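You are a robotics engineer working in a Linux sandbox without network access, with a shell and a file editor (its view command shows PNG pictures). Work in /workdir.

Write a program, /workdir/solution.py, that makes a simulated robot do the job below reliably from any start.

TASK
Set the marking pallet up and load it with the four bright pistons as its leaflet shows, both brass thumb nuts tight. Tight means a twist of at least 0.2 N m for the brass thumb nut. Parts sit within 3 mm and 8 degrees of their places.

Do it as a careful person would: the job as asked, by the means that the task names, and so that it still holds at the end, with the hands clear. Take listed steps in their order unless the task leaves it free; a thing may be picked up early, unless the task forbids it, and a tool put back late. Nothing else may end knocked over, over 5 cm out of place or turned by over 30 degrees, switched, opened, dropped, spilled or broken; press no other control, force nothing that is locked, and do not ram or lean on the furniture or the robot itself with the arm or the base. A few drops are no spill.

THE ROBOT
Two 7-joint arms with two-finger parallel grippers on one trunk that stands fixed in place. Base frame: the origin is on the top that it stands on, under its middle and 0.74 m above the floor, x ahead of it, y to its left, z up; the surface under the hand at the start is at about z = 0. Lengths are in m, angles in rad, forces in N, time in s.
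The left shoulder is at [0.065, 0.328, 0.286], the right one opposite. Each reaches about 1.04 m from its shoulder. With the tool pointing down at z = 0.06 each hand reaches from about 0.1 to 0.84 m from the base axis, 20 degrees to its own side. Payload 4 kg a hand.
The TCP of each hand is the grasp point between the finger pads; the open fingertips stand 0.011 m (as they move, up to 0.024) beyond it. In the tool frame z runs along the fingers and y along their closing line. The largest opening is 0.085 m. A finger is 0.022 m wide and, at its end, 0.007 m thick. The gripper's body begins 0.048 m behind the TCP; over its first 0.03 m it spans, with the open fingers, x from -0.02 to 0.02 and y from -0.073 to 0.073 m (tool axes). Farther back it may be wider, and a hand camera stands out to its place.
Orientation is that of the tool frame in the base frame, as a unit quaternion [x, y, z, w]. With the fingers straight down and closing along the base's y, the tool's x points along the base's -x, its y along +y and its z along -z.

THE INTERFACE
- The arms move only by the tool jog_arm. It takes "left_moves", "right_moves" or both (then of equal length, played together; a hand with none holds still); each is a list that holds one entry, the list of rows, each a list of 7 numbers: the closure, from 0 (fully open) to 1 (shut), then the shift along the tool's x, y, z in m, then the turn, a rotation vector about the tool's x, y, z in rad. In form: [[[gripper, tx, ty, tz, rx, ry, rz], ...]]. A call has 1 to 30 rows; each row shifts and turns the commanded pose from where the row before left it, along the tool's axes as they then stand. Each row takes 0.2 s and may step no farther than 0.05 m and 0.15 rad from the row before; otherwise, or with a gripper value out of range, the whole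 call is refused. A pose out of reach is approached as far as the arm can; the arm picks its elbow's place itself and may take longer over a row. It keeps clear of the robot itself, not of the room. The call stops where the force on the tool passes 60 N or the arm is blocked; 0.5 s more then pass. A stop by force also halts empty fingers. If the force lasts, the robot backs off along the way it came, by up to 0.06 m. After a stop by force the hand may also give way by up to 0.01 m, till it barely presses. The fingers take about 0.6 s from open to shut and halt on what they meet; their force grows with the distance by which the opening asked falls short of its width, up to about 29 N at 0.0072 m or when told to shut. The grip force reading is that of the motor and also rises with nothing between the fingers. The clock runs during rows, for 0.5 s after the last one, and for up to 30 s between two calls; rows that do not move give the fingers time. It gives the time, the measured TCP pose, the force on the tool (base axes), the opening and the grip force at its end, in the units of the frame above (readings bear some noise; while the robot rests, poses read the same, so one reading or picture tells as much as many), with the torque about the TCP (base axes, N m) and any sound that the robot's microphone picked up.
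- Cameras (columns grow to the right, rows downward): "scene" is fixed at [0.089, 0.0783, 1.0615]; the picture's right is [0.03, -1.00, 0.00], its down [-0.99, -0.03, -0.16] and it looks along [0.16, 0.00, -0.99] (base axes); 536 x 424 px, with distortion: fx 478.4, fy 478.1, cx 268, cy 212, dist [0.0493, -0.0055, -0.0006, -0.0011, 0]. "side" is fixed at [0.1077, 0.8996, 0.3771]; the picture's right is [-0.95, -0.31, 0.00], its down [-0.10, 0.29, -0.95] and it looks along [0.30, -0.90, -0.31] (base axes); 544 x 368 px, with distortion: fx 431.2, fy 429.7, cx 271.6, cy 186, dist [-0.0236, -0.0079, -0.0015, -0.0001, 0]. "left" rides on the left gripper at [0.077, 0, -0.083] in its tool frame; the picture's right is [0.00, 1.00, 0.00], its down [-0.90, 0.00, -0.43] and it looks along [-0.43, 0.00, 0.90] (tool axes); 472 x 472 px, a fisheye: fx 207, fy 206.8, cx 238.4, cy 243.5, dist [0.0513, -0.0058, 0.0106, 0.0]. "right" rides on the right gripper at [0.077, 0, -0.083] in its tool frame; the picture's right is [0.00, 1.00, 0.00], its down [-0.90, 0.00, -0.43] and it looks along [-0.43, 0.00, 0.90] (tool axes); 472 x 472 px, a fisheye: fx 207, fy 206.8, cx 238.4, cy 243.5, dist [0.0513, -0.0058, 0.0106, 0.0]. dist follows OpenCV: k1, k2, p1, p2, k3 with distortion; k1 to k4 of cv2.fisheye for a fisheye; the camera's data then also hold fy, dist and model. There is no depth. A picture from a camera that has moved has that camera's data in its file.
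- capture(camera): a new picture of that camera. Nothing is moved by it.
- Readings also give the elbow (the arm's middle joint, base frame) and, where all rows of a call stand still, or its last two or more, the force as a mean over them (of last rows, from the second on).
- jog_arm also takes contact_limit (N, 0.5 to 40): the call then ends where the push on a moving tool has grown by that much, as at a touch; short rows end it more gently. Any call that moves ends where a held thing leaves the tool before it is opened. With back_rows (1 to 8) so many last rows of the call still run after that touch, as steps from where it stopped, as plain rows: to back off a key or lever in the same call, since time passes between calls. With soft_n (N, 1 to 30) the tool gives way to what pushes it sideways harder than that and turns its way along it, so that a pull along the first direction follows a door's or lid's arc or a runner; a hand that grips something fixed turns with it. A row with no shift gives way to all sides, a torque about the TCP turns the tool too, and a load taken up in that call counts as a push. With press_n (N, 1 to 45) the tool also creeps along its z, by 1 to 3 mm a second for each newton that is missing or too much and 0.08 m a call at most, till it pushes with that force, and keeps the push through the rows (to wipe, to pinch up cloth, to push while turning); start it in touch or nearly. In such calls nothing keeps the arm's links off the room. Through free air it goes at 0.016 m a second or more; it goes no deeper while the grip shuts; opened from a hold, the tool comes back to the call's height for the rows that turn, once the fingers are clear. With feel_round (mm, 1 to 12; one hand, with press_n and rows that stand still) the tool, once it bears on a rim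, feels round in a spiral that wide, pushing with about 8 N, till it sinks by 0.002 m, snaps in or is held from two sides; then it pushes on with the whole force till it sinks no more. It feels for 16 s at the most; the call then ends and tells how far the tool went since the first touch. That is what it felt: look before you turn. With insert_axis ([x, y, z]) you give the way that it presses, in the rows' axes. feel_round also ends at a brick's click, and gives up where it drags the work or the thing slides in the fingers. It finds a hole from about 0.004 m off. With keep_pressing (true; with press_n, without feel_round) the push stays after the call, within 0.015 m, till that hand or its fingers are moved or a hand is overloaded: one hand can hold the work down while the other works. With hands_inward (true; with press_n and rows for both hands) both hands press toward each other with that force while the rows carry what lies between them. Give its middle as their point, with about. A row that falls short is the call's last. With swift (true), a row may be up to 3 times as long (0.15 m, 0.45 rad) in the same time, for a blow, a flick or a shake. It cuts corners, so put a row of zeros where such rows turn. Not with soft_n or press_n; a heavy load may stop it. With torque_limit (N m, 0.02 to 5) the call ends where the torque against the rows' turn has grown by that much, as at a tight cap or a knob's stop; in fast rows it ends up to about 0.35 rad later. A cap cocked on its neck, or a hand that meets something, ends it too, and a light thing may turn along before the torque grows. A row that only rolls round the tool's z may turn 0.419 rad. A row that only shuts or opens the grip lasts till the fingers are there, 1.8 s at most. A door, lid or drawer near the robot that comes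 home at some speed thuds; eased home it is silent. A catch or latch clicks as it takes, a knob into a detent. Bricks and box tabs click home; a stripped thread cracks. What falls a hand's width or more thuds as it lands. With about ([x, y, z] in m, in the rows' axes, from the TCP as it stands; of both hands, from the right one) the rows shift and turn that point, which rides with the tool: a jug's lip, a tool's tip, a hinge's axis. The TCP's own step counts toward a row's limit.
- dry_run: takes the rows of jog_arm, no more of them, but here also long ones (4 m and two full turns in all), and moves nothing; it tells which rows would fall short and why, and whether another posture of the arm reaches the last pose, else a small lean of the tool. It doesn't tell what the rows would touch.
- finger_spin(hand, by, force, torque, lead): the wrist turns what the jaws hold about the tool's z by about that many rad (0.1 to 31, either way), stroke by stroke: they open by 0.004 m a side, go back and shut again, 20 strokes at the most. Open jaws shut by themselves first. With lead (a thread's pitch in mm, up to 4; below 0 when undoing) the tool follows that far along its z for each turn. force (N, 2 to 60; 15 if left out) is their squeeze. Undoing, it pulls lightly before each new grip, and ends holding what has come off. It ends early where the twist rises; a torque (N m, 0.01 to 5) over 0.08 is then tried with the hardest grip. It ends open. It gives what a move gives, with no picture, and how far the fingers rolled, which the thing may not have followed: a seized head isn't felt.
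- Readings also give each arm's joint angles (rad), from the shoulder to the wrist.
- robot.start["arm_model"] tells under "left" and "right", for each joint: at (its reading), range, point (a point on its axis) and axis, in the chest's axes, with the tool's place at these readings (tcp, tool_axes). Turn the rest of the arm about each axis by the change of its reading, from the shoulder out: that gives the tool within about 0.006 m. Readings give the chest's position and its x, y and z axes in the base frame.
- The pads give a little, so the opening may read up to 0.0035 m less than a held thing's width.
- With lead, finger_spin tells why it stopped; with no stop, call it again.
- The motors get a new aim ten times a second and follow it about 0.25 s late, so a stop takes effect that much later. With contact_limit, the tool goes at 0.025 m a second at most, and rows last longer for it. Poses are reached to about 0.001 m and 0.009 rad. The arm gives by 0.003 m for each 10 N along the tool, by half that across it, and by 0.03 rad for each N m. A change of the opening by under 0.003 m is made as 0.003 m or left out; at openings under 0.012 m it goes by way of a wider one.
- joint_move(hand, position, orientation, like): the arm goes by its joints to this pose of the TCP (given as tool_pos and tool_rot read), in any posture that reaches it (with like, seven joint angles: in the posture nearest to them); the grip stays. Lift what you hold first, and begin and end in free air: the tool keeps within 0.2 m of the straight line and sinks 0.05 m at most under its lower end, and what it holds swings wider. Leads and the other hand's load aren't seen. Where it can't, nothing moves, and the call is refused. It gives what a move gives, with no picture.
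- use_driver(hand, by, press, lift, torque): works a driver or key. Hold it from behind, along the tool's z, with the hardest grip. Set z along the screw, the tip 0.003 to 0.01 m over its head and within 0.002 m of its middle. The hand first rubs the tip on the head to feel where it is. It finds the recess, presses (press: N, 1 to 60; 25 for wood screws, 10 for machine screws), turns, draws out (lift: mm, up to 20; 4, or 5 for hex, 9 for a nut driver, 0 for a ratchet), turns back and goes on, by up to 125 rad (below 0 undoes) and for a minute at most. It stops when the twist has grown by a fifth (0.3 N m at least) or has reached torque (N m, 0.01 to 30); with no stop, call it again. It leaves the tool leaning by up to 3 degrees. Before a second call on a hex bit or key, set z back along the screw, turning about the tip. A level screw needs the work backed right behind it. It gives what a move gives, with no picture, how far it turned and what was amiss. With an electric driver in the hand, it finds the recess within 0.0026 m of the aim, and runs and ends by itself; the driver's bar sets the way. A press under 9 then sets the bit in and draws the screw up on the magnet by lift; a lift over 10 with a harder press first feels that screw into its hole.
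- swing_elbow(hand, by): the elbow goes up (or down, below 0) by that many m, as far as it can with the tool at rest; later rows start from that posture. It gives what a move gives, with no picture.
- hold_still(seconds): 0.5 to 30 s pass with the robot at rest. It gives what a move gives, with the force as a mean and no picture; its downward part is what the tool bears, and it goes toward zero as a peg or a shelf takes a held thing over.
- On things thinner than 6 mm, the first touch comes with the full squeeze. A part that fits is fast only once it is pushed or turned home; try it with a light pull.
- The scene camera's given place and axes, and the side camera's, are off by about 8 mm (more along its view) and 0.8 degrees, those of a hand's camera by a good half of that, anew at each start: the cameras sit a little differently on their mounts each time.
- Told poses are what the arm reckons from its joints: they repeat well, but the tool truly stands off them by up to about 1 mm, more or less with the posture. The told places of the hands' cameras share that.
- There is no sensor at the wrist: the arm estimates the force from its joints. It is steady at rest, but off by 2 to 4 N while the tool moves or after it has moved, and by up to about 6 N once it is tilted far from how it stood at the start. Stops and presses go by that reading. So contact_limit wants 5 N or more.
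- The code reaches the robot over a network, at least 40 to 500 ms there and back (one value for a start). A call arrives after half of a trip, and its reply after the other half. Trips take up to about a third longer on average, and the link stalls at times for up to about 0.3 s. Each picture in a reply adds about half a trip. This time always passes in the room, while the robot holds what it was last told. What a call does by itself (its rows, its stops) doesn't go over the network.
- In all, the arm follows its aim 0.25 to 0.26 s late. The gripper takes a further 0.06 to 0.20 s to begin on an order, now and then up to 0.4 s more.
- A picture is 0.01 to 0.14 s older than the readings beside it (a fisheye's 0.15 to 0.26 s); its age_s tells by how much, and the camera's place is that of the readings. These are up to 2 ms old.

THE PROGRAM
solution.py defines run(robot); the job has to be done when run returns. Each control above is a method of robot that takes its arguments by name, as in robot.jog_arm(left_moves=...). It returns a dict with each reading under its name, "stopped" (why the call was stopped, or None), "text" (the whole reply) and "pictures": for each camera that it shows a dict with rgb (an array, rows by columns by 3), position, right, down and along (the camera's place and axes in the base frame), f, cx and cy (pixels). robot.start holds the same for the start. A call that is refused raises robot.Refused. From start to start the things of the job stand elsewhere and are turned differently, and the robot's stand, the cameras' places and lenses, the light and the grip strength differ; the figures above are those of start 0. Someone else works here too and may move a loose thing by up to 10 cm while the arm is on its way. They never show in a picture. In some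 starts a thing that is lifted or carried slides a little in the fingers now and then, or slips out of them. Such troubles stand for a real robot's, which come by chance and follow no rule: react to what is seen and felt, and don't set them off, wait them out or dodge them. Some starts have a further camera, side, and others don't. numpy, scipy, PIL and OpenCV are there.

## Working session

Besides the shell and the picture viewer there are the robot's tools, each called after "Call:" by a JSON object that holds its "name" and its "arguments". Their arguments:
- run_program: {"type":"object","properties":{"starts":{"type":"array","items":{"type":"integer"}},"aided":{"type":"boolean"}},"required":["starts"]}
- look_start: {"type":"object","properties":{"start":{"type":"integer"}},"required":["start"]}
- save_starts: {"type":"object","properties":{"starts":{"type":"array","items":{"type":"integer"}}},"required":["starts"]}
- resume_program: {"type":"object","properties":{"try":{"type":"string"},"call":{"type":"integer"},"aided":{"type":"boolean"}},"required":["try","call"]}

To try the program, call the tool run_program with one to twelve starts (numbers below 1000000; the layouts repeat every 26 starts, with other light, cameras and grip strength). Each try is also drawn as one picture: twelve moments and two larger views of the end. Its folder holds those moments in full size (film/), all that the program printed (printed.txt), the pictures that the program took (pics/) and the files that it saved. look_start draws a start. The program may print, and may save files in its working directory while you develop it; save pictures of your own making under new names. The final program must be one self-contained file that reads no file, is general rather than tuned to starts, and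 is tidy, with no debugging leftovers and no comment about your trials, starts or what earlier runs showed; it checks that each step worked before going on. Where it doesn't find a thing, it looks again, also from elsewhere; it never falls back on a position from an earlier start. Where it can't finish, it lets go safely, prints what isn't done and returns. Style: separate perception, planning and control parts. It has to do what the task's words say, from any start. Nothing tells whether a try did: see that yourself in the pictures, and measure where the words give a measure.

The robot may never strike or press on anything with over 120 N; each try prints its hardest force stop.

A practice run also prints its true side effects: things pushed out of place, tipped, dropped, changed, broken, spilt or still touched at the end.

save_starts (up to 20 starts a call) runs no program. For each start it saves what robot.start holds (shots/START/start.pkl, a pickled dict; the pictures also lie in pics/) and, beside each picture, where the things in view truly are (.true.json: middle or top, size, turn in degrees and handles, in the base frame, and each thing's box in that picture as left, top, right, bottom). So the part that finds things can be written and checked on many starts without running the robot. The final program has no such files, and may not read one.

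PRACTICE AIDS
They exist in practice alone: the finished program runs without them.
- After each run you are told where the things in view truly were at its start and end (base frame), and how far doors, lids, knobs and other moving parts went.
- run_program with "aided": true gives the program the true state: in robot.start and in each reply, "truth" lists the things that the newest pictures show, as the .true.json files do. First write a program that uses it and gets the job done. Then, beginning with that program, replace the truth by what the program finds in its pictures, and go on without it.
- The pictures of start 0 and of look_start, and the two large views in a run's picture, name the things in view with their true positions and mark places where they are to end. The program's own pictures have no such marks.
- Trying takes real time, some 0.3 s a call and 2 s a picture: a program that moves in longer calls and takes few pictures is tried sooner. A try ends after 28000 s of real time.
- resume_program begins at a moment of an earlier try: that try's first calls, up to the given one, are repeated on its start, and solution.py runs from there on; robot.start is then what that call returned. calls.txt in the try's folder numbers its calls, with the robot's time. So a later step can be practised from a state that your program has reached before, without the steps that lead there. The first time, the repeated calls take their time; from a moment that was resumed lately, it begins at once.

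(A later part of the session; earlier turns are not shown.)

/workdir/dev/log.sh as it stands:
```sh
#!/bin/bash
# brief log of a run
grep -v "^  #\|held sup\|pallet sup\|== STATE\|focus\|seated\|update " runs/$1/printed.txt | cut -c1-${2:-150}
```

Call:
{"name": "run_program", "arguments": {"starts": [19,13,4,6]}}

```text
start 19: the program ran to its end; ended at 1424 s after 519 calls; force stops 0; side effects: none; picture: runs/022_start19/film.png
truly, at the start (base frame, m): marking pallet middle [0.345, 0.36, 0.045], turned -90.0 degrees; blue spigot middle [0.104, 0.664, 0.017], turned 44.0 degrees; index pin middle [0.198, 0.587, 0.007], turned -87.0 degrees; wide bright piston middle [0.182, 0.334, 0.023], turned 152.0 degrees; red spigot middle [0.197, 0.501, 0.018], turned -170.0 degrees; index pin middle [0.385, 0.72, 0.016], turned -171.0 degrees; narrow bright piston middle [0.103, 0.157, 0.02], turned 13.0 degrees; red spigot middle [0.325, 0.646, 0.031], turned 0.0 degrees; index pin middle [0.181, 0.398, 0.016], turned -27.0 degrees; narrow bright piston middle [0.158, 0.25, 0.02], turned -89.0 degrees; blue spigot middle [0.325, 0.551, 0.027], turned 0.0 degrees; index pin middle [0.626, 0.609, 0.016], turned -139.0 degrees; wide bright piston middle [0.258, 0.19, 0.023], turned -161.0 degrees; spacer sleeve middle [0.438, 0.67, 0.046], turned -90.0 degrees; spacer sleeve middle [0.438, 0.622, 0.046], turned -90.0 degrees; mask plate middle [0.448, 0.115, 0.013], turned -87.0 degrees
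truly, at the end (base frame, m): marking pallet middle [0.345, 0.36, 0.045], turned -90.0 degrees; blue spigot middle [0.397, 0.319, 0.025], turned 89.0 degrees; index pin middle [0.426, 0.319, 0.024], turned 61.0 degrees; wide bright piston middle [0.385, 0.32, 0.047], turned 89.0 degrees; red spigot middle [0.399, 0.399, 0.029], turned 89.0 degrees; index pin middle [0.427, 0.399, 0.024], turned -97.0 degrees; narrow bright piston middle [0.306, 0.32, 0.051], turned 90.0 degrees; red spigot middle [0.291, 0.32, 0.029], turned -90.0 degrees; index pin middle [0.263, 0.4, 0.024], turned -72.0 degrees; narrow bright piston middle [0.385, 0.399, 0.051], turned -91.0 degrees; blue spigot middle [0.293, 0.4, 0.025], turned -90.0 degrees; index pin middle [0.263, 0.32, 0.024], turned 131.0 degrees; wide bright piston middle [0.305, 0.4, 0.047], turned -89.0 degrees; spacer sleeve middle [0.344, 0.272, 0.044], turned 90.0 degrees; spacer sleeve middle [0.345, 0.447, 0.044], turned -105.0 degrees; mask plate middle [0.345, 0.36, 0.083], turned -90.0 degrees
500 l jog_a  [344.7 271.3 163.7] e[-0.1 -0.2  0.9] F[ 0.9 -0.3  0.7] op 34.8 t 1218 
  #501 capture
     seated thumb nut (345.6 272.4 80.9) yaw -63.9 tilt 0.1 sc 0.81 gr 0.84 S vs release d [0.2 0.2 0.4] r [-0.   0.1 -0. ] vs goal d [0.1 0.3 7.4] r [-0.   0.1  0. ]
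     pallet sup 0.77 n 175 d [ 0.  -0.   0.1] r [ 0.  0. -0.]
  #502 l jog_a  [344.5 271.3 163.4] e[-0.3 -0.2  0.6] F[ 0.8 -0.4  0.9] op 34.8 t 1219 
== STATE 502 thumb nut
== SPIN lean 0 cost 0.0
== SPIN lean 0 cost 1.6
  #503 l joint  [345.1 272.2 154.4] e F[-0.3 -0.5  0.7] op 34.8 t 1220 
  #504 l jog_a  [345.1 272.2 154.4] e[-0.1 -0.3  0.1] F[-0.1 -0.5  0.8] op 44.8 t 1222 
  #505 l jog_a {'contact_limit': 9} [345.2 272.4 111.2] e[-0.  -0.1 -0.1] F[ 0.8 -0.1  1.9] op 44.8 t 1224 
  #506 l finge {'by': 15.0, 'force': 15, 'torque': 0.32000000000000006, 'lead': 1.25} [344.5 271.7 108.4] e F[1.3 0.  0.9] op 41.6 t 1287 fingers rolled: 14.992 | strokes: 6
  #507 l jog_a  [344.5 271.7 108.3] e[ 0.   0.  -0.1] F[ 1.4 -0.1  1. ] op 44.8 t 1288 
  #508 l jog_a {'contact_limit': 9} [344.8 272.8 108.1] e[-0.4  0.3 -0.2] F[0.9 0.6 0.6] op 44.8 t 1289 
  #509 l finge {'by': 15.0, 'force': 15, 'torque': 0.32000000000000006, 'lead': 1.25} [344.7 271.4 106.5] e F[0.9 0.  0.9] op 41.2 t 1349 fingers rolled: 13.614 | strokes: 5
  #510 l jog_a  [344.7 271.5 106.5] e[0.  0.1 0. ] F[0.9 0.  0.8] op 44.4 t 1350 
  #511 l jog_a {'contact_limit': 9} [344.9 272.5 105.4] e[-0.3 -0.   0.1] F[0.7 0.8 1.6] op 44.4 t 1351 
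  #512 l finge {'by': 15.0, 'force': 15, 'torque': 0.32000000000000006, 'lead': 1.25} [344.8 271.8 102.8] e F[1.5 0.9 1.7] op 39.2 t 1413 fingers rolled: 9.652 | strokes: 6 | stopped: the twist at the wrist rose to the torque asked for
  #513 l jog_a  [344.8 271.8 102.8] e[0. 0. 0.] F[1.4 1.  2.7] op 26.0 t 1415 
  #514 l jog_a  [344.7 272.7 102.8] e[-0.1  0.9  0. ] F[2.5 0.7 0.2] op 26.4 t 1416 
  #515 l jog_a  [344.4 271.6 102.6] e[-0.4 -0.2 -0.2] F[1.  0.7 0.1] op 35.6 t 1417 
== TWIST 0.470
  #516 l jog_a  [344.4 271.6 102.5] e[-0.4 -0.2 -0.3] F[1.  0.7 0.1] op 44.4 t 1418 
  #517 l jog_a  [343.9 271.8 153.1] e[-0.9  0.   0.3] F[ 0.6 -0.2  1.2] op 44.4 t 1420 
  #518 capture
     seated thumb nut (345.0 271.7 73.7) yaw -90.0 tilt 0.1 sc 0.77 gr 0.83 S vs release d [ 0.8 -0.2  0.2] r [-0.1  0.1  0. ] vs goal d [ 0.8 -0.2  0.2] r [-0.1  0.1  0. ]
  #519 l joint  [307.3 623.4 497.6] e F[0.4 0.1 1.4] op 44.4 t 1424 
The pallet is set up and loaded; both nuts are tight.
real 1063 s cpu 112 s calls 519

start 13: the program ran to its end; ended at 1343 s after 501 calls; force stops 0; side effects: none; picture: runs/022_start13/film.png
truly, at the start (base frame, m): marking pallet middle [0.286, 0.613, 0.045], turned -96.0 degrees; blue spigot middle [0.228, 0.972, 0.021], turned 35.0 degrees; index pin middle [0.056, 0.878, 0.016], turned 62.0 degrees; wide bright piston middle [0.08, 0.521, 0.023], turned 84.0 degrees; red spigot middle [0.205, 0.799, 0.031], turned 0.0 degrees; index pin middle [0.062, 0.603, 0.016], turned -53.0 degrees; narrow bright piston middle [0.061, 0.425, 0.02], turned -132.0 degrees; red spigot middle [0.112, 0.826, 0.018], turned -18.0 degrees; index pin middle [0.446, 0.583, 0.016], turned 8.0 degrees; narrow bright piston middle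 [0.264, 0.441, 0.02], turned -98.0 degrees; blue spigot middle [0.275, 0.801, 0.027], turned 0.0 degrees; index pin middle [0.142, 0.56, 0.016], turned 27.0 degrees; wide bright piston middle [0.224, 0.302, 0.023], turned -162.0 degrees; spacer sleeve middle [0.388, 0.92, 0.046], turned -90.0 degrees; spacer sleeve middle [0.388, 0.872, 0.046], turned -90.0 degrees; mask plate middle [0.407, 0.372, 0.013], turned -90.0 degrees
truly, at the end (base frame, m): marking pallet middle [0.286, 0.613, 0.045], turned -96.0 degrees; blue spigot middle [0.239, 0.658, 0.025], turned -97.0 degrees; index pin middle [0.372, 0.643, 0.024], turned -48.0 degrees; wide bright piston middle [0.251, 0.657, 0.047], turned 82.0 degrees; red spigot middle [0.344, 0.647, 0.029], turned 84.0 degrees; index pin middle [0.2, 0.582, 0.024], turned -119.0 degrees; narrow bright piston middle [0.33, 0.648, 0.051], turned -97.0 degrees; red spigot middle [0.228, 0.579, 0.029], turned -96.0 degrees; index pin middle [0.363, 0.564, 0.024], turned 18.0 degrees; narrow bright piston middle [0.242, 0.577, 0.051], turned -95.0 degrees; blue spigot middle [0.334, 0.568, 0.025], turned 84.0 degrees; index pin middle [0.209, 0.662, 0.024], turned 171.0 degrees; wide bright piston middle [0.321, 0.568, 0.047], turned -94.0 degrees; spacer sleeve middle [0.295, 0.701, 0.044], turned -96.0 degrees; spacer sleeve middle [0.276, 0.526, 0.044], turned -94.0 degrees; mask plate middle [0.286, 0.614, 0.083], turned -96.0 degrees
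 1132 
  #482 capture
     seated thumb nut (276.6 526.2 80.9) yaw -160.0 tilt 0.0 sc 0.83 gr 0.88 S vs release d [0.3 0.4 0.4] r [-0.  0. -0.] vs goal d [ 0.5 -0.1  7.4] r [ 0.  0. -0.]
     pallet sup 0.96 n 152 d [ 0.5  0.1 -0.2] r [0. 0. 0.]
  #483 l jog_a  [276.9 527.9 162.8] e[-0.3 -0.6 -0.2] F[ 2.8 -1.  -1.7] op 35.3 t 1133 
== STATE 483 thumb nut
== SPIN lean 0 cost 0.2
== SPIN None
  #484 l joint  [276.8 526.4 153.6] e F[ 2.1 -1.8 -0.5] op 35.0 t 1135 
  #485 l jog_a  [276.7 526.4 153.5] e[-0.1 -0.1 -0.8] F[ 2.2 -1.8 -0.5] op 44.1 t 1136 
  #486 l jog_a {'contact_limit': 9} [276.7 526.2 111. ] e[-0.1 -0.3 -0.3] F[ 3.  -1.5 -0.2] op 44.1 t 1138 
  #487 l finge {'by': 15.0, 'force': 15, 'torque': 0.32000000000000006, 'lead': 1.25} [276.6 525.9 108.4] e F[ 1.4 -1.   0.3] op 39.1 t 1203 fingers rolled: 14.486 | strokes: 6
  #488 l jog_a  [276.6 525.9 108.4] e[0. 0. 0.] F[ 1.4 -1.1  0.2] op 44.1 t 1204 
  #489 l jog_a {'contact_limit': 9} [277.1 526.5 108.5] e[0.3 0.  0.2] F[ 2.3 -1.1  0.2] op 44.1 t 1204 
  #490 l finge {'by': 15.0, 'force': 15, 'torque': 0.32000000000000006, 'lead': 1.25} [276.5 525.6 107.1] e F[ 0.7  0.  -1.3] op 39.1 t 1264 fingers rolled: 12.566 | strokes: 5
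  #491 l jog_a  [276.5 525.6 107.1] e[0. 0. 0.] F[ 0.7 -0.1 -1.4] op 44.1 t 1265 
  #492 l jog_a {'contact_limit': 9} [276.1 526.7 105.2] e[-0.7  0.2 -0.1] F[ 0.8 -0.2 -0.2] op 44.1 t 1266 
  #493 l finge {'by': 15.0, 'force': 15, 'torque': 0.32000000000000006, 'lead': 1.25} [276.7 524.7 103.8] e F[ 2.6 -0.1 -1.9] op 39.1 t 1331 fingers rolled: 10.804 | strokes: 6 | stopped: the twist at the wrist rose to the torque asked for
  #494 l jog_a  [276.7 524.7 103.7] e[ 0.   0.  -0.1] F[ 2.  -0.4 -1.7] op 25.8 t 1332 
  #495 l jog_a  [276.5 525.2 103.7] e[-0.2  0.5 -0.1] F[ 1.8  0.8 -2. ] op 26.2 t 1333 
  #496 l jog_a  [276.5 525.2 103.7] e[-0.2  0.5 -0.1] F[ 1.7  0.4 -2. ] op 35.7 t 1334 
== TWIST 0.420
  #497 l jog_a  [276.4 525.2 103.6] e[-0.3  0.5 -0.2] F[ 1.8  0.3 -2. ] op 44.5 t 1335 
  #498 l jog_a  [276.3 524.6 153.5] e[-0.4 -0.1 -0.3] F[ 3.4 -1.4 -0.1] op 44.5 t 1337 
  #499 capture
     seated thumb nut (277.0 525.6 73.7) yaw -96.1 tilt 0.1 sc 0.82 gr 0.86 S vs release d [0.9 0.4 0.2] r [-0.   0.1 -0. ] vs goal d [0.9 0.4 0.2] r [-0.   0.1 -0. ]
  #500 l joint  [299.1 627.2 288.1] e F[ 0.8 -0.8 -0.3] op 44.5 t 1340 
  #501 l joint  [307.7 622.9 497.8] e F[ 0.4 -1.1 -0.8] op 44.5 t 1343 
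The pallet is set up and loaded; both nuts are tight.
real 1033 s cpu 103 s calls 501

start 4: the program ran to its end; ended at 1732 s after 576 calls; force stops 0; side effects: none; picture: runs/022_start4/film.png
truly, at the start (base frame, m): marking pallet middle [0.359, 0.269, 0.045], turned -92.0 degrees; blue spigot middle [0.255, 0.548, 0.027], turned 0.0 degrees; index pin middle [0.524, 0.468, 0.008], turned -122.0 degrees; wide bright piston middle [0.248, 0.104, 0.023], turned 120.0 degrees; red spigot middle [0.167, 0.326, 0.018], turned -97.0 degrees; index pin middle [0.349, 0.623, 0.016], turned -109.0 degrees; narrow bright piston middle [0.132, 0.213, 0.02], turned -32.0 degrees; red spigot middle [0.138, 0.451, 0.018], turned -164.0 degrees; index pin middle [0.177, 0.52, 0.016], turned -73.0 degrees; narrow bright piston middle [0.159, 0.028, 0.02], turned -103.0 degrees; blue spigot middle [0.325, 0.451, 0.027], turned 0.0 degrees; index pin middle [0.29, 0.642, 0.016], turned -129.0 degrees; wide bright piston middle [0.111, -0.072, 0.023], turned -157.0 degrees; spacer sleeve middle [0.438, 0.57, 0.046], turned -90.0 degrees; spacer sleeve middle [0.438, 0.522, 0.046], turned -90.0 degrees; mask plate middle [0.428, -0.019, 0.013], turned -76.0 degrees
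truly, at the end (base frame, m): marking pallet middle [0.359, 0.268, 0.045], turned -92.0 degrees; blue spigot middle [0.41, 0.227, 0.025], turned 88.0 degrees; index pin middle [0.276, 0.231, 0.024], turned -161.0 degrees; wide bright piston middle [0.399, 0.227, 0.047], turned -92.0 degrees; red spigot middle [0.304, 0.23, 0.029], turned -91.0 degrees; index pin middle [0.443, 0.305, 0.024], turned -172.0 degrees; narrow bright piston middle [0.319, 0.23, 0.051], turned 91.0 degrees; red spigot middle [0.416, 0.306, 0.029], turned 87.0 degrees; index pin middle [0.279, 0.311, 0.024], turned -118.0 degrees; narrow bright piston middle [0.401, 0.308, 0.051], turned 85.0 degrees; blue spigot middle [0.309, 0.31, 0.025], turned -90.0 degrees; index pin middle [0.44, 0.226, 0.024], turned 169.0 degrees; wide bright piston middle [0.321, 0.31, 0.047], turned -88.0 degrees; spacer sleeve middle [0.363, 0.356, 0.044], turned -121.0 degrees; spacer sleeve middle [0.356, 0.181, 0.044], turned 102.0 degrees; mask plate middle [0.36, 0.269, 0.083], turned -92.0 degrees
8 162.3] e[-0.4 -0.   0.7] F[-0.3  2.1 -2. ] op 34.8 t 1516 
  #558 capture
     seated thumb nut (357.3 180.8 80.3) yaw -151.8 tilt 0.1 sc 0.86 gr 0.89 S vs release d [ 0.2 -0.  -0.2] r [0.  0.1 0. ] vs goal d [ 0.1 -0.2  6.8] r [ 0.1  0.  -0. ]
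     pallet sup 0.98 n 148 d [ 0.1 -0.2  0.3] r [-0. -0.  0.]
  #559 l jog_a  [356.4 180.9 162.1] e[-0.5  0.1  0.5] F[-0.4  2.1 -2. ] op 34.8 t 1518 
== STATE 559 thumb nut
== SPIN lean 0 cost 0.6
== SPIN lean 0 cost 1.5
  #560 l joint  [357.8 181.  154.2] e F[-0.3  3.1 -1.7] op 34.8 t 1521 
  #561 l jog_a  [357.7 181.  153.9] e[ 0.3  0.1 -0.4] F[-0.3  3.1 -1.6] op 44.7 t 1523 
  #562 l jog_a {'contact_limit': 9} [357.3 181.2 111.1] e[-0.1  0.3 -0.2] F[-1.5  3.1 -0.7] op 44.7 t 1525 
  #563 l finge {'by': 15.0, 'force': 15, 'torque': 0.32000000000000006, 'lead': 1.25} [356.1 180.4 108.7] e F[-2.2  1.3 -2.5] op 42.0 t 1587 fingers rolled: 14.312 | strokes: 6
  #564 l jog_a  [356.2 180.4 108.7] e[0.1 0.  0. ] F[-2.2  1.3 -2.5] op 44.7 t 1589 
  #565 l jog_a {'contact_limit': 9} [356.7 180.3 107.6] e[-0.7 -0.6 -0.7] F[-0.7  1.8 -1.1] op 44.7 t 1590 
  #566 l finge {'by': 15.0, 'force': 15, 'torque': 0.32000000000000006, 'lead': 1.25} [356.2 180.4 105.7] e F[-1.1  2.5 -1. ] op 42.0 t 1661 fingers rolled: 14.992 | strokes: 6
  #567 l jog_a  [356.2 180.4 105.7] e[0. 0. 0.] F[-1.   2.5 -1.1] op 44.7 t 1663 
  #568 l jog_a {'contact_limit': 9} [357.2 181.3 104.8] e[-0.2  0.4 -0.5] F[-0.7  3.  -0.6] op 44.7 t 1664 
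  #569 l finge {'by': 15.0, 'force': 15, 'torque': 0.32000000000000006, 'lead': 1.25} [356.6 180.5 104. ] e F[ 0.2  2.2 -0.2] op 42.0 t 1717 fingers rolled: 9.25 | strokes: 5 | stopped: the twist at the wrist rose to the torque asked for
  #570 l jog_a  [356.5 180.5 104. ] e[-0.1  0.   0. ] F[ 0.6  1.7 -0.3] op 26.1 t 1718 
  #571 l jog_a  [356.9 180.7 104. ] e[0.3 0.2 0. ] F[ 0.3  0.4 -0.8] op 26.1 t 1720 
  #572 l jog_a  [356.6 180.5 104.1] e[0.  0.  0.1] F[-0.7  0.9 -1.1] op 35.1 t 1721 
== TWIST 0.430
  #573 l jog_a  [356.6 180.6 104. ] e[0.  0.1 0. ] F[-0.7  0.9 -1. ] op 44.1 t 1722 
  #574 l jog_a  [356.2 179.9 154.3] e[-0.4 -0.6  0.3] F[-2.2  2.2  1.2] op 44.1 t 1724 
  #575 capture
     seated thumb nut (357.1 180.1 73.5) yaw -92.1 tilt 0.1 sc 0.83 gr 0.89 S vs release d [ 0.8 -0.3  0. ] r [0.1 0.  0. ] vs goal d [ 0.8 -0.3  0. ] r [ 0.1  0.  -0. ]
  #576 l joint  [308.  623.8 497.3] e F[-1.2  2.1 -1.4] op 44.1 t 1732 
The pallet is set up and loaded; both nuts are tight.
real 1207 s cpu 148 s calls 576

start 6: the program ran to its end; ended at 1367 s after 486 calls; force stops 0; side effects: none; picture: runs/022_start6/film.png
truly, at the start (base frame, m): marking pallet middle [0.245, 0.46, 0.045], turned -90.0 degrees; blue spigot middle [0.024, 0.533, 0.017], turned 35.0 degrees; index pin middle [0.085, 0.72, 0.016], turned -38.0 degrees; wide bright piston middle [0.161, 0.271, 0.023], turned 52.0 degrees; red spigot middle [0.086, 0.641, 0.023], turned 117.0 degrees; index pin middle [0.408, 0.455, 0.016], turned 66.0 degrees; narrow bright piston middle [0.029, 0.239, 0.02], turned 62.0 degrees; red spigot middle [-0.009, 0.767, 0.018], turned -104.0 degrees; index pin middle [0.231, 0.828, 0.016], turned -117.0 degrees; narrow bright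 piston middle [0.043, 0.43, 0.02], turned 118.0 degrees; blue spigot middle [0.547, 0.778, 0.017], turned -80.0 degrees; index pin middle [0.439, 0.756, 0.016], turned -1.0 degrees; wide bright piston middle [0.153, 0.151, 0.023], turned 30.0 degrees; spacer sleeve middle [0.338, 0.77, 0.046], turned -90.0 degrees; spacer sleeve middle [0.338, 0.722, 0.046], turned -90.0 degrees; mask plate middle [0.357, 0.222, 0.013], turned -90.0 degrees
truly, at the end (base frame, m): marking pallet middle [0.245, 0.46, 0.045], turned -90.0 degrees; blue spigot middle [0.297, 0.42, 0.025], turned 91.0 degrees; index pin middle [0.326, 0.499, 0.024], turned -8.0 degrees; wide bright piston middle [0.284, 0.42, 0.047], turned 94.0 degrees; red spigot middle [0.19, 0.42, 0.029], turned -91.0 degrees; index pin middle [0.326, 0.42, 0.024], turned 82.0 degrees; narrow bright piston middle [0.284, 0.5, 0.051], turned 92.0 degrees; red spigot middle [0.299, 0.5, 0.029], turned 90.0 degrees; index pin middle [0.162, 0.42, 0.024], turned 18.0 degrees; narrow bright piston middle [0.204, 0.42, 0.051], turned 90.0 degrees; blue spigot middle [0.192, 0.5, 0.025], turned -89.0 degrees; index pin middle [0.163, 0.499, 0.024], turned -167.0 degrees; wide bright piston middle [0.204, 0.5, 0.047], turned 91.0 degrees; spacer sleeve middle [0.244, 0.371, 0.044], turned 61.0 degrees; spacer sleeve middle [0.244, 0.548, 0.044], turned -89.0 degrees; mask plate middle [0.244, 0.459, 0.083], turned -90.0 degrees
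, 'torque': 0.32000000000000006, 'lead': 1.25} [246.8 370.9 108.1] e F[0.8 0.3 0.1] op 40.0 t 1238 fingers rolled: 4.992 | strokes: 3
  #467 l jog_a  [246.8 371.  108.1] e[0.  0.1 0. ] F[0.8 0.4 0. ] op 44.0 t 1239 
  #468 l jog_a {'contact_limit': 9} [246.8 370.5 107. ] e[-0.  -0.4 -0.2] F[1.6 0.1 1.3] op 44.0 t 1240 
  #469 l finge {'by': 5.0, 'force': 15, 'torque': 0.32000000000000006, 'lead': 1.25} [247.4 371.4 106.9] e F[1.4 0.  1.4] op 39.3 t 1270 fingers rolled: 4.992 | strokes: 3
  #470 l jog_a  [247.3 371.4 106.8] e[-0.1  0.  -0.1] F[1.4 0.  1.4] op 44.5 t 1271 
  #471 l jog_a {'contact_limit': 9} [246.7 371.3 106.9] e[-0.1  0.4  0.7] F[ 2.  -0.1  2. ] op 44.0 t 1272 
  #472 l finge {'by': 5.0, 'force': 15, 'torque': 0.32000000000000006, 'lead': 1.25} [246.4 369.7 107.1] e F[1.1 0.5 0.4] op 39.3 t 1294 fingers rolled: 4.992 | strokes: 3
  #473 l jog_a  [246.4 369.8 107.1] e[0.  0.1 0. ] F[1.3 0.5 0.4] op 44.0 t 1295 
  #474 l jog_a {'contact_limit': 9} [246.4 370.8 104.7] e[-0.4 -0.1 -0.5] F[1.5 0.2 1.3] op 44.0 t 1296 
  #475 l finge {'by': 5.0, 'force': 15, 'torque': 0.32000000000000006, 'lead': 1.25} [246.9 371.2 104.6] e F[ 0.2 -0.4  1.8] op 40.0 t 1326 fingers rolled: 4.992 | strokes: 3
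  #476 l jog_a  [246.9 371.2 104.5] e[ 0.   0.  -0.1] F[ 0.1 -0.3  1.8] op 44.0 t 1327 
  #477 l jog_a {'contact_limit': 9} [246.8 371.5 105.7] e[-0.   0.6  0.5] F[-0.2  0.7  1. ] op 44.0 t 1328 
  #478 l finge {'by': 5.0, 'force': 15, 'torque': 0.32000000000000006, 'lead': 1.25} [246.5 371.1 106.8] e F[0.2 1.2 0.4] op 39.3 t 1354 fingers rolled: 3.264 | strokes: 3 | stopped: the twist at the wrist rose to the torque asked for
  #479 l jog_a  [246.4 371.  106.8] e[-0.1 -0.1  0. ] F[-1.   1.7  3.5] op 26.0 t 1355 
  #480 l jog_a  [246.5 371.2 106.8] e[0.  0.1 0. ] F[-0.2  0.   0.7] op 26.5 t 1356 
  #481 l jog_a  [246.7 371.1 106.9] e[0.2 0.  0.1] F[0.8 0.6 0.8] op 35.2 t 1357 
== TWIST 0.520
  #482 l jog_a  [246.6 371.1 106.8] e[0.1 0.  0. ] F[0.7 0.8 0.8] op 44.5 t 1358 
  #483 l jog_a  [246.  371.  156.7] e[-0.5 -0.1 -0.1] F[0.7 0.8 0.8] op 44.5 t 1360 
  #484 capture
     seated thumb nut (245.2 369.9 73.8) yaw -89.7 tilt 0.1 sc 0.82 gr 0.88 S vs release d [ 1.  -0.3  0.3] r [ 0.1  0.1 -0. ] vs goal d [ 1.  -0.3  0.3] r [0.1 0.1 0. ]
  #485 l joint  [326.2 519.5 267.2] e F[-0.9 -0.3 -0.6] op 44.5 t 1364 
  #486 l joint  [307.5 623.9 497.4] e F[2.  0.  0.2] op 44.5 t 1367 
The pallet is set up and loaded; both nuts are tight.
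real 1071 s cpu 120 s calls 486
```

```bash
cd /workdir; for r in 022_start19 022_start4; do echo "#### $r"; dev/log.sh $r 140 | grep -v "^     [a-z]" ; done
```

```text
#### 022_start19
     + blue spigot (324.9 565.5 16.8) yaw -0.2 tilt 4.2 sc 0.84 gr 1.92 L
     + red spigot (200.6 485.8 10.9) yaw -170.1 tilt 12.2 sc 0.82 gr 1.98 L
     + red spigot (326.5 650.5 30.5) yaw -0.2 tilt 5.2 sc 0.79 gr 2.16 L
     + index pin (181.3 399.1 16.0) yaw -0.1 tilt 0.0 sc 0.81 gr 1.89 S
     + index pin (191.8 583.6 13.3) yaw 21.1 tilt 39.1 sc 0.77 gr 2.23 L
     + mask plate (448.4 115.4 0.0) yaw 93.1 tilt 0.0 sc 0.92 gr 2.12 S
     + thumb nut (485.7 613.7 20.0) yaw -0.1 tilt 0.0 sc 0.81 gr 2.19 S
     + narrow piston (158.5 250.8 -0.0) yaw -88.0 tilt 0.0 sc 0.80 gr 1.91 S bore 0.3
     + wide piston (182.1 334.7 -0.0) yaw -30.1 tilt 0.0 sc 0.89 gr 1.77 S bore 0.0
     + wide piston (257.7 190.7 -0.0) yaw -0.2 tilt 0.0 sc 0.85 gr 1.80 S bore 0.0
     + key (459.9 542.7 20.0) yaw 87.2 tilt 0.0 sc 0.82 gr 1.94 S
     + narrow piston (102.7 157.5 -0.0) yaw 8.0 tilt 0.0 sc 0.72 gr 1.45 S bore 0.1
     + narrow piston (416.4 -140.8 21.7) yaw -152.8 tilt 90.0 sc 0.51 gr 2.35 S bore 0.0
     + thumb nut (485.6 670.1 20.0) yaw -0.1 tilt 0.0 sc 0.79 gr 2.07 S
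     + spacer sleeve (438.1 623.5 20.0) yaw 0.0 tilt 0.0 sc 0.92 gr 1.76 S
     + index pin (383.4 715.6 20.0) yaw 0.1 tilt 0.0 sc 0.89 gr 2.05 S
     + spacer sleeve (439.6 671.9 20.0) yaw 0.1 tilt 0.0 sc 0.83 gr 1.96 S
== mount (2.0 1.1 7.6) yaw 0.3 tilt 0.4 pallet (345.2 360.7 18.0) yaw -90.0 tilt 0.0
     + index pin (625.6 609.2 16.0) yaw -0.1 tilt 0.0 sc 0.83 gr 1.44 S
     + narrow piston (302.1 765.4 21.7) yaw 124.3 tilt 90.0 sc 0.55 gr 1.64 S bore 0.0
     - narrow piston (416.4 -140.8 21.7) yaw -152.8 tilt 90.0 sc 0.51 gr 2.35 S bore 0.0
     - narrow piston (302.1 765.4 21.7) yaw 124.3 tilt 90.0 sc 0.55 gr 1.64 S bore 0.0
     + blue spigot (95.3 673.2 10.2) yaw 43.5 tilt 1.7 sc 0.94 gr 0.85 L
== SURVEY
== PICK blue spigot (95.3 673.2 10.2) yaw 43.5 tilt 1.7 sc 0.94 gr 0.85 L left cost 0.5 pitch 0 goal 0.8s
== PUT (385.2 320.7 18.0) yaw 90.0 tilt 0.0 cost 0.5
== PICK blue spigot (325.4 562.9 20.0) yaw -0.0 tilt 0.0 sc 0.89 gr 1.44 S left cost 0.8 pitch 0 goal 0.1s
the blue spigot is not where it was seen
== PICK blue spigot (325.0 563.6 30.0) yaw -0.1 tilt 0.0 sc 0.97 gr 0.89 S left cost 0.7 pitch 0 goal 0.1s
the blue spigot is not where it was seen
== PICK blue spigot (325.2 563.7 20.0) yaw -0.3 tilt 0.0 sc 0.95 gr 0.68 S left cost 3.6 pitch 30 goal 0.9s
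== PUT (305.3 400.7 18.0) yaw -90.1 tilt 0.0 cost 1.6
== PICK red spigot (200.3 485.8 11.0) yaw -170.1 tilt 12.8 sc 0.89 gr 0.76 L left cost 1.1 pitch 0 goal 0.9s
== PUT (385.3 400.3 18.0) yaw 89.9 tilt 0.0 cost 0.3
== PICK red spigot (325.3 661.0 20.0) yaw -0.2 tilt 0.0 sc 0.86 gr 0.77 S left cost 0.9 pitch 0 goal 0.2s
== PUT (305.2 320.5 18.0) yaw -90.1 tilt 0.0 cost 0.9
== PICK index pin (385.1 721.1 20.0) yaw -1.7 tilt 0.0 sc 1.03 gr 0.63 S left cost 0.7 pitch 0 goal 1.6s
== PUT (427.3 400.2 24.0) yaw 72.5 tilt 0.0 cost 0.7
== PICK index pin (199.1 587.2 6.8) yaw -85.2 tilt 90.0 sc 1.00 gr 0.77 S left cost 7.3 pitch 40 goal 2.6s
== PUT (263.0 400.7 24.0) yaw 15.2 tilt 0.0 cost 2.3
== PUT (427.0 320.6 24.0) yaw -14.8 tilt 0.0 cost 2.5
== INSPECT
== PICK index pin (428.4 320.5 24.0) yaw -16.3 tilt 0.2 sc 0.74 gr 0.87 S left cost 1.1 pitch 0 goal 1.9s
the index pin is not where it was seen
== INSPECT
== PICK index pin (427.9 322.7 34.0) yaw 0.7 tilt 0.0 sc 0.67 gr 0.84 S left cost 0.6 pitch 0 goal 0.8s
== PUT (427.1 320.5 24.0) yaw 3.1 tilt 0.0 cost 0.6
== PICK index pin (180.8 399.2 16.0) yaw -0.1 tilt 0.0 sc 1.00 gr 1.26 S left cost 2.7 pitch 22 goal 5.5s
== PUT (263.1 400.9 24.0) yaw -45.2 tilt 0.0 cost 1.2
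== PICK index pin (625.6 609.2 16.0) yaw -0.1 tilt 0.0 sc 0.83 gr 1.44 S left cost 1.9 pitch 15 goal 6.3s
== PUT (263.3 320.6 24.0) yaw -90.5 tilt 0.0 cost 1.5
== PICK wide piston (182.0 334.4 -0.0) yaw -27.3 tilt 0.0 sc 1.06 gr 0.93 S bore 6.1 left cost 2.7 pitch 30 goal 6.0s
== PUT (385.4 320.6 24.0) yaw -90.1 tilt 0.0 cost 1.0
== PICK wide piston (257.9 190.7 -0.0) yaw 21.0 tilt 0.0 sc 1.07 gr 0.93 S bore 7.5 left cost 0.6 pitch 8 goal 0.9s
== PUT (305.3 400.7 24.0) yaw 89.9 tilt 0.0 cost 0.4
== PICK narrow piston (102.7 157.3 -0.0) yaw 12.1 tilt 0.0 sc 1.06 gr 0.67 S bore 0.9 left cost 1.3 pitch 15 goal 2.6s
== PUT (305.1 320.8 31.0) yaw 90.0 tilt 0.0 cost 0.5
== PICK narrow piston (158.1 250.1 -0.0) yaw -86.1 tilt 0.0 sc 1.03 gr 0.81 S bore 4.3 left cost 2.1 pitch 30 goal 2.6s
== PUT (385.1 400.5 31.0) yaw -90.1 tilt 0.0 cost 1.0
== PICK key (460.5 543.6 20.0) yaw 88.4 tilt 0.0 sc 0.94 gr 0.54 S left cost 1.7 pitch 15 goal 2.4s
== PUT (261.1 274.6 18.0) yaw 90.0 tilt 0.0 cost 1.1
== PICK spacer sleeve (438.4 622.7 20.0) yaw -0.8 tilt 0.0 sc 0.97 gr 0.75 S left cost 0.3 pitch 0 goal 0.7s
== PUT (345.3 448.4 18.0) yaw -15.9 tilt 0.0 cost 0.2
== PICK spacer sleeve (438.4 670.8 20.0) yaw 0.4 tilt 0.0 sc 1.03 gr 0.96 S left cost 0.4 pitch 0 goal 0.2s
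== PUT (345.1 272.8 18.0) yaw -179.8 tilt 0.0 cost 0.4
== INSPECT
== PICK mask plate (448.3 115.5 0.0) yaw 93.2 tilt 0.0 sc 1.02 gr 1.64 S left cost 0.6 pitch 0 goal 0.9s
     - mask plate (448.5 115.3 0.0) yaw 93.4 tilt 0.0 sc 0.99 gr 0.86 S
the mask plate is not where it was seen
     + mask plate (367.3 101.8 0.0) yaw 93.2 tilt 0.0 sc 0.82 gr 1.04 S
== PICK mask plate (367.3 101.8 0.0) yaw 93.2 tilt 0.0 sc 0.82 gr 1.04 S left cost 0.4 pitch 0 goal 0.0s
== PUT (345.2 360.7 70.5) yaw 90.0 tilt 0.0 cost 0.3
== PICK thumb nut (486.6 670.7 20.0) yaw -1.9 tilt 0.0 sc 0.91 gr 0.60 S left cost 0.7 pitch 0 goal 1.2s
== PUT (345.2 448.7 73.5) yaw 40.0 tilt 0.0 cost 0.4
== SPIN lean 0 cost 0.1
== SPIN None
== TWIST 0.390
== PICK thumb nut (486.1 614.9 20.0) yaw -4.5 tilt 0.0 sc 0.79 gr 0.52 S left cost 0.6 pitch 0 goal 0.4s
== PUT (344.9 272.8 73.5) yaw -64.0 tilt 0.0 cost 0.4
== SPIN lean 0 cost 0.0
== SPIN lean 0 cost 1.6
== TWIST 0.470
The pallet is set up and loaded; both nuts are tight.
real 1063 s cpu 112 s calls 519
#### 022_start4
     + blue spigot (258.5 553.7 30.0) yaw 1.2 tilt 0.0 sc 0.84 gr 2.23 S
     + blue spigot (326.3 462.7 20.0) yaw -0.0 tilt 0.0 sc 0.87 gr 1.98 S
     + red spigot (143.1 436.0 10.8) yaw -168.0 tilt 10.2 sc 0.82 gr 2.14 L
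     + red spigot (184.8 324.5 11.7) yaw -96.9 tilt 12.9 sc 0.87 gr 1.96 L
     + thumb nut (486.7 570.6 20.0) yaw 0.0 tilt 0.0 sc 0.84 gr 2.32 S
     + thumb nut (486.9 514.2 20.0) yaw -0.0 tilt 0.0 sc 0.85 gr 2.16 S
     + index pin (532.4 460.9 6.9) yaw 168.6 tilt 90.0 sc 0.67 gr 2.21 S
     + mask plate (429.1 -18.8 0.0) yaw 104.4 tilt 0.0 sc 0.91 gr 2.28 S
     + wide piston (249.1 103.7 -0.0) yaw -58.0 tilt 0.0 sc 0.88 gr 1.89 S bore 0.2
     + key (461.3 442.9 20.0) yaw 86.7 tilt 0.0 sc 0.80 gr 1.91 S
     + spacer sleeve (439.0 571.4 20.0) yaw -0.0 tilt 0.0 sc 0.85 gr 2.21 S
     + index pin (177.0 520.3 16.0) yaw -0.0 tilt 0.0 sc 0.88 gr 1.85 S
     + index pin (348.8 619.1 20.0) yaw -0.1 tilt 0.0 sc 0.80 gr 1.87 S
     + narrow piston (110.4 198.7 39.0) yaw 0.2 tilt 180.0 sc 0.68 gr 1.57 S bore 0.0
     + spacer sleeve (439.0 522.3 20.0) yaw 0.3 tilt 0.0 sc 0.97 gr 1.62 S
== mount (3.4 2.1 -3.6) yaw 0.2 tilt 0.4 pallet (360.7 268.8 18.0) yaw -92.1 tilt 0.0
     + index pin (291.2 642.8 16.0) yaw -0.0 tilt 0.0 sc 0.89 gr 1.68 S
     + narrow piston (359.5 716.2 21.7) yaw -45.1 tilt 90.0 sc 0.53 gr 1.70 S bore 0.0
     + narrow piston (159.7 27.3 0.0) yaw 82.0 tilt 0.0 sc 0.94 gr 1.05 S bore 0.0
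     - narrow piston (359.5 716.2 21.7) yaw -45.1 tilt 90.0 sc 0.53 gr 1.70 S bore 0.0
     + wide piston (-80.0 396.1 25.7) yaw -28.8 tilt 90.0 sc 0.69 gr 1.58 S bore 0.0
     - wide piston (-80.0 396.1 25.7) yaw -28.8 tilt 90.0 sc 0.69 gr 1.58 S bore 0.0
     + wide piston (112.4 -72.4 0.0) yaw 20.5 tilt 0.0 sc 0.90 gr 1.29 S bore 0.3
== SURVEY
== PICK blue spigot (256.2 560.5 20.0) yaw -0.8 tilt 0.0 sc 1.01 gr 1.32 S left cost 0.7 pitch 0 goal 0.6s
== PUT (399.2 227.3 18.0) yaw 87.9 tilt 0.0 cost 0.4
== PICK blue spigot (326.1 463.1 20.0) yaw 0.1 tilt 0.0 sc 0.88 gr 0.74 S left cost 0.7 pitch 0 goal 0.0s
the blue spigot is not where it was seen
== INSPECT
== PICK blue spigot (326.1 463.5 30.0) yaw 0.1 tilt 0.0 sc 0.92 gr 0.94 S left cost 0.6 pitch 0 goal 0.0s
the blue spigot is not where it was seen
== INSPECT
== PICK blue spigot (326.2 463.3 20.0) yaw 0.1 tilt 0.0 sc 0.98 gr 0.73 S left cost 3.1 pitch 30 goal 1.3s
== PUT (322.3 310.3 18.0) yaw -92.1 tilt 0.0 cost 1.1
== PICK red spigot (143.4 435.9 10.5) yaw -164.5 tilt 11.9 sc 0.94 gr 1.02 L left cost 2.9 pitch 22 goal 4.4s
== PUT (401.9 306.8 18.0) yaw 87.8 tilt 0.0 cost 0.8
== PICK red spigot (184.2 324.5 10.6) yaw -97.3 tilt 12.1 sc 0.78 gr 0.93 L left cost 7.4 pitch 50 goal 6.7s
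== PUT (319.0 229.8 18.0) yaw -92.1 tilt 0.0 cost 2.3
== PICK index pin (349.6 622.9 20.0) yaw -1.0 tilt 0.0 sc 1.08 gr 0.97 S left cost 0.7 pitch 0 goal 1.8s
== PUT (444.0 305.7 24.0) yaw -60.7 tilt 0.0 cost 0.8
== PICK index pin (291.2 642.5 16.0) yaw 0.2 tilt 0.0 sc 1.08 gr 0.74 S left cost 0.8 pitch 0 goal 1.8s
== PUT (441.0 225.8 24.0) yaw -62.3 tilt 0.0 cost 0.9
== PICK index pin (177.3 520.0 16.0) yaw -0.8 tilt 0.0 sc 1.06 gr 0.56 S left cost 1.5 pitch 15 goal 6.2s
== PUT (280.0 311.6 24.0) yaw -47.2 tilt 0.0 cost 1.3
== PICK index pin (524.5 468.3 7.8) yaw 88.1 tilt 70.0 sc 0.85 gr 0.82 S left cost 5.5 pitch 60 goal 1.3s
the fingers did not shut on the index pin
== PICK index pin (525.7 470.3 7.8) yaw 88.1 tilt 70.0 sc 0.68 gr 0.64 S left cost 10.4 pitch 50 goal 13.6s
the index pin is not where it was seen
== PICK index pin (544.6 480.6 6.9) yaw -90.7 tilt 90.0 sc 0.69 gr 0.96 S left cost 7.4 pitch 60 goal 0.8s
     - index pin (544.6 480.2 6.9) yaw -92.5 tilt 90.0 sc 0.87 gr 0.95 S
the index pin is not where it was seen
     + index pin (528.8 481.2 7.0) yaw 87.2 tilt 89.5 sc 0.84 gr 1.03 L
== PICK index pin (528.8 481.2 7.0) yaw 87.2 tilt 89.5 sc 0.84 gr 1.03 L left cost 24.6 pitch 90 STAGE 11.4s
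== PUT (500.0 148.0 6.8) yaw 0.6 tilt 90.0 cost 13.2
== INSPECT
== PICK index pin (499.7 148.7 6.8) yaw 0.3 tilt 89.7 sc 0.84 gr 0.86 L left cost 6.4 pitch 50 goal 1.0s
== PUT (277.4 231.9 24.0) yaw 148.5 tilt 0.0 cost 2.8
== PICK wide piston (249.1 103.6 -0.0) yaw -59.2 tilt 0.0 sc 1.07 gr 0.96 S bore 6.4 left cost 0.3 pitch 0 goal 0.7s
== PUT (399.0 227.2 24.0) yaw 87.9 tilt 0.0 cost 0.2
== PICK wide piston (112.3 -72.4 0.0) yaw 20.4 tilt 0.0 sc 0.99 gr 0.97 S bore 2.4 left cost 0.5 pitch 8 goal 0.3s
== PUT (321.9 310.1 24.0) yaw 87.9 tilt 0.0 cost 0.5
== PICK narrow piston (133.6 212.3 0.0) yaw -32.5 tilt 0.0 sc 1.08 gr 0.96 S bore 3.8 left cost 2.6 pitch 22 goal 5.3s
== PUT (319.3 230.1 31.0) yaw 87.9 tilt 0.0 cost 0.7
== PICK narrow piston (159.4 27.3 0.0) yaw 76.6 tilt 0.0 sc 1.04 gr 0.97 S bore 0.1 left cost 0.3 pitch 0 goal 0.1s
== PUT (402.1 307.2 31.0) yaw -92.1 tilt 0.0 cost 0.4
== PICK key (461.0 442.7 20.0) yaw 90.3 tilt 0.0 sc 0.92 gr 0.43 S left cost 0.6 pitch 0 goal 1.1s
== PUT (273.6 185.9 18.0) yaw 87.9 tilt 0.0 cost 0.7
== PICK spacer sleeve (438.9 570.9 20.0) yaw 0.8 tilt 0.0 sc 1.06 gr 0.79 S left cost 0.3 pitch 0 goal 0.6s
== PUT (363.8 356.5 18.0) yaw -31.5 tilt 0.0 cost 0.2
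== PICK spacer sleeve (439.0 522.3 20.0) yaw 1.0 tilt 0.0 sc 1.07 gr 0.98 S left cost 0.3 pitch 0 goal 0.1s
== PUT (357.6 180.9 18.0) yaw -165.6 tilt 0.0 cost 0.3
== INSPECT
== PICK mask plate (429.6 -19.0 0.0) yaw 104.5 tilt 0.0 sc 1.10 gr 1.32 S left cost 0.6 pitch 0 goal 1.1s
== PUT (360.9 268.7 70.5) yaw 87.9 tilt 0.0 cost 0.3
== PICK thumb nut (486.8 569.4 20.0) yaw 5.6 tilt 0.0 sc 0.97 gr 0.78 S left cost 0.7 pitch 0 goal 1.1s
== PUT (364.2 356.7 73.5) yaw 48.4 tilt 0.0 cost 0.5
== SPIN lean 0 cost 0.2
== SPIN lean 8 cost 5.6
== TWIST -0.010
== TWIST 0.480
== PICK thumb nut (487.2 514.5 20.0) yaw -1.0 tilt 0.0 sc 0.86 gr 0.57 S left cost 0.7 pitch 0 goal 0.6s
== PUT (357.5 181.1 73.5) yaw -151.5 tilt 0.0 cost 0.5
== SPIN lean 0 cost 0.6
== SPIN lean 0 cost 1.5
== TWIST 0.430
The pallet is set up and loaded; both nuts are tight.
real 1207 s cpu 148 s calls 576
```

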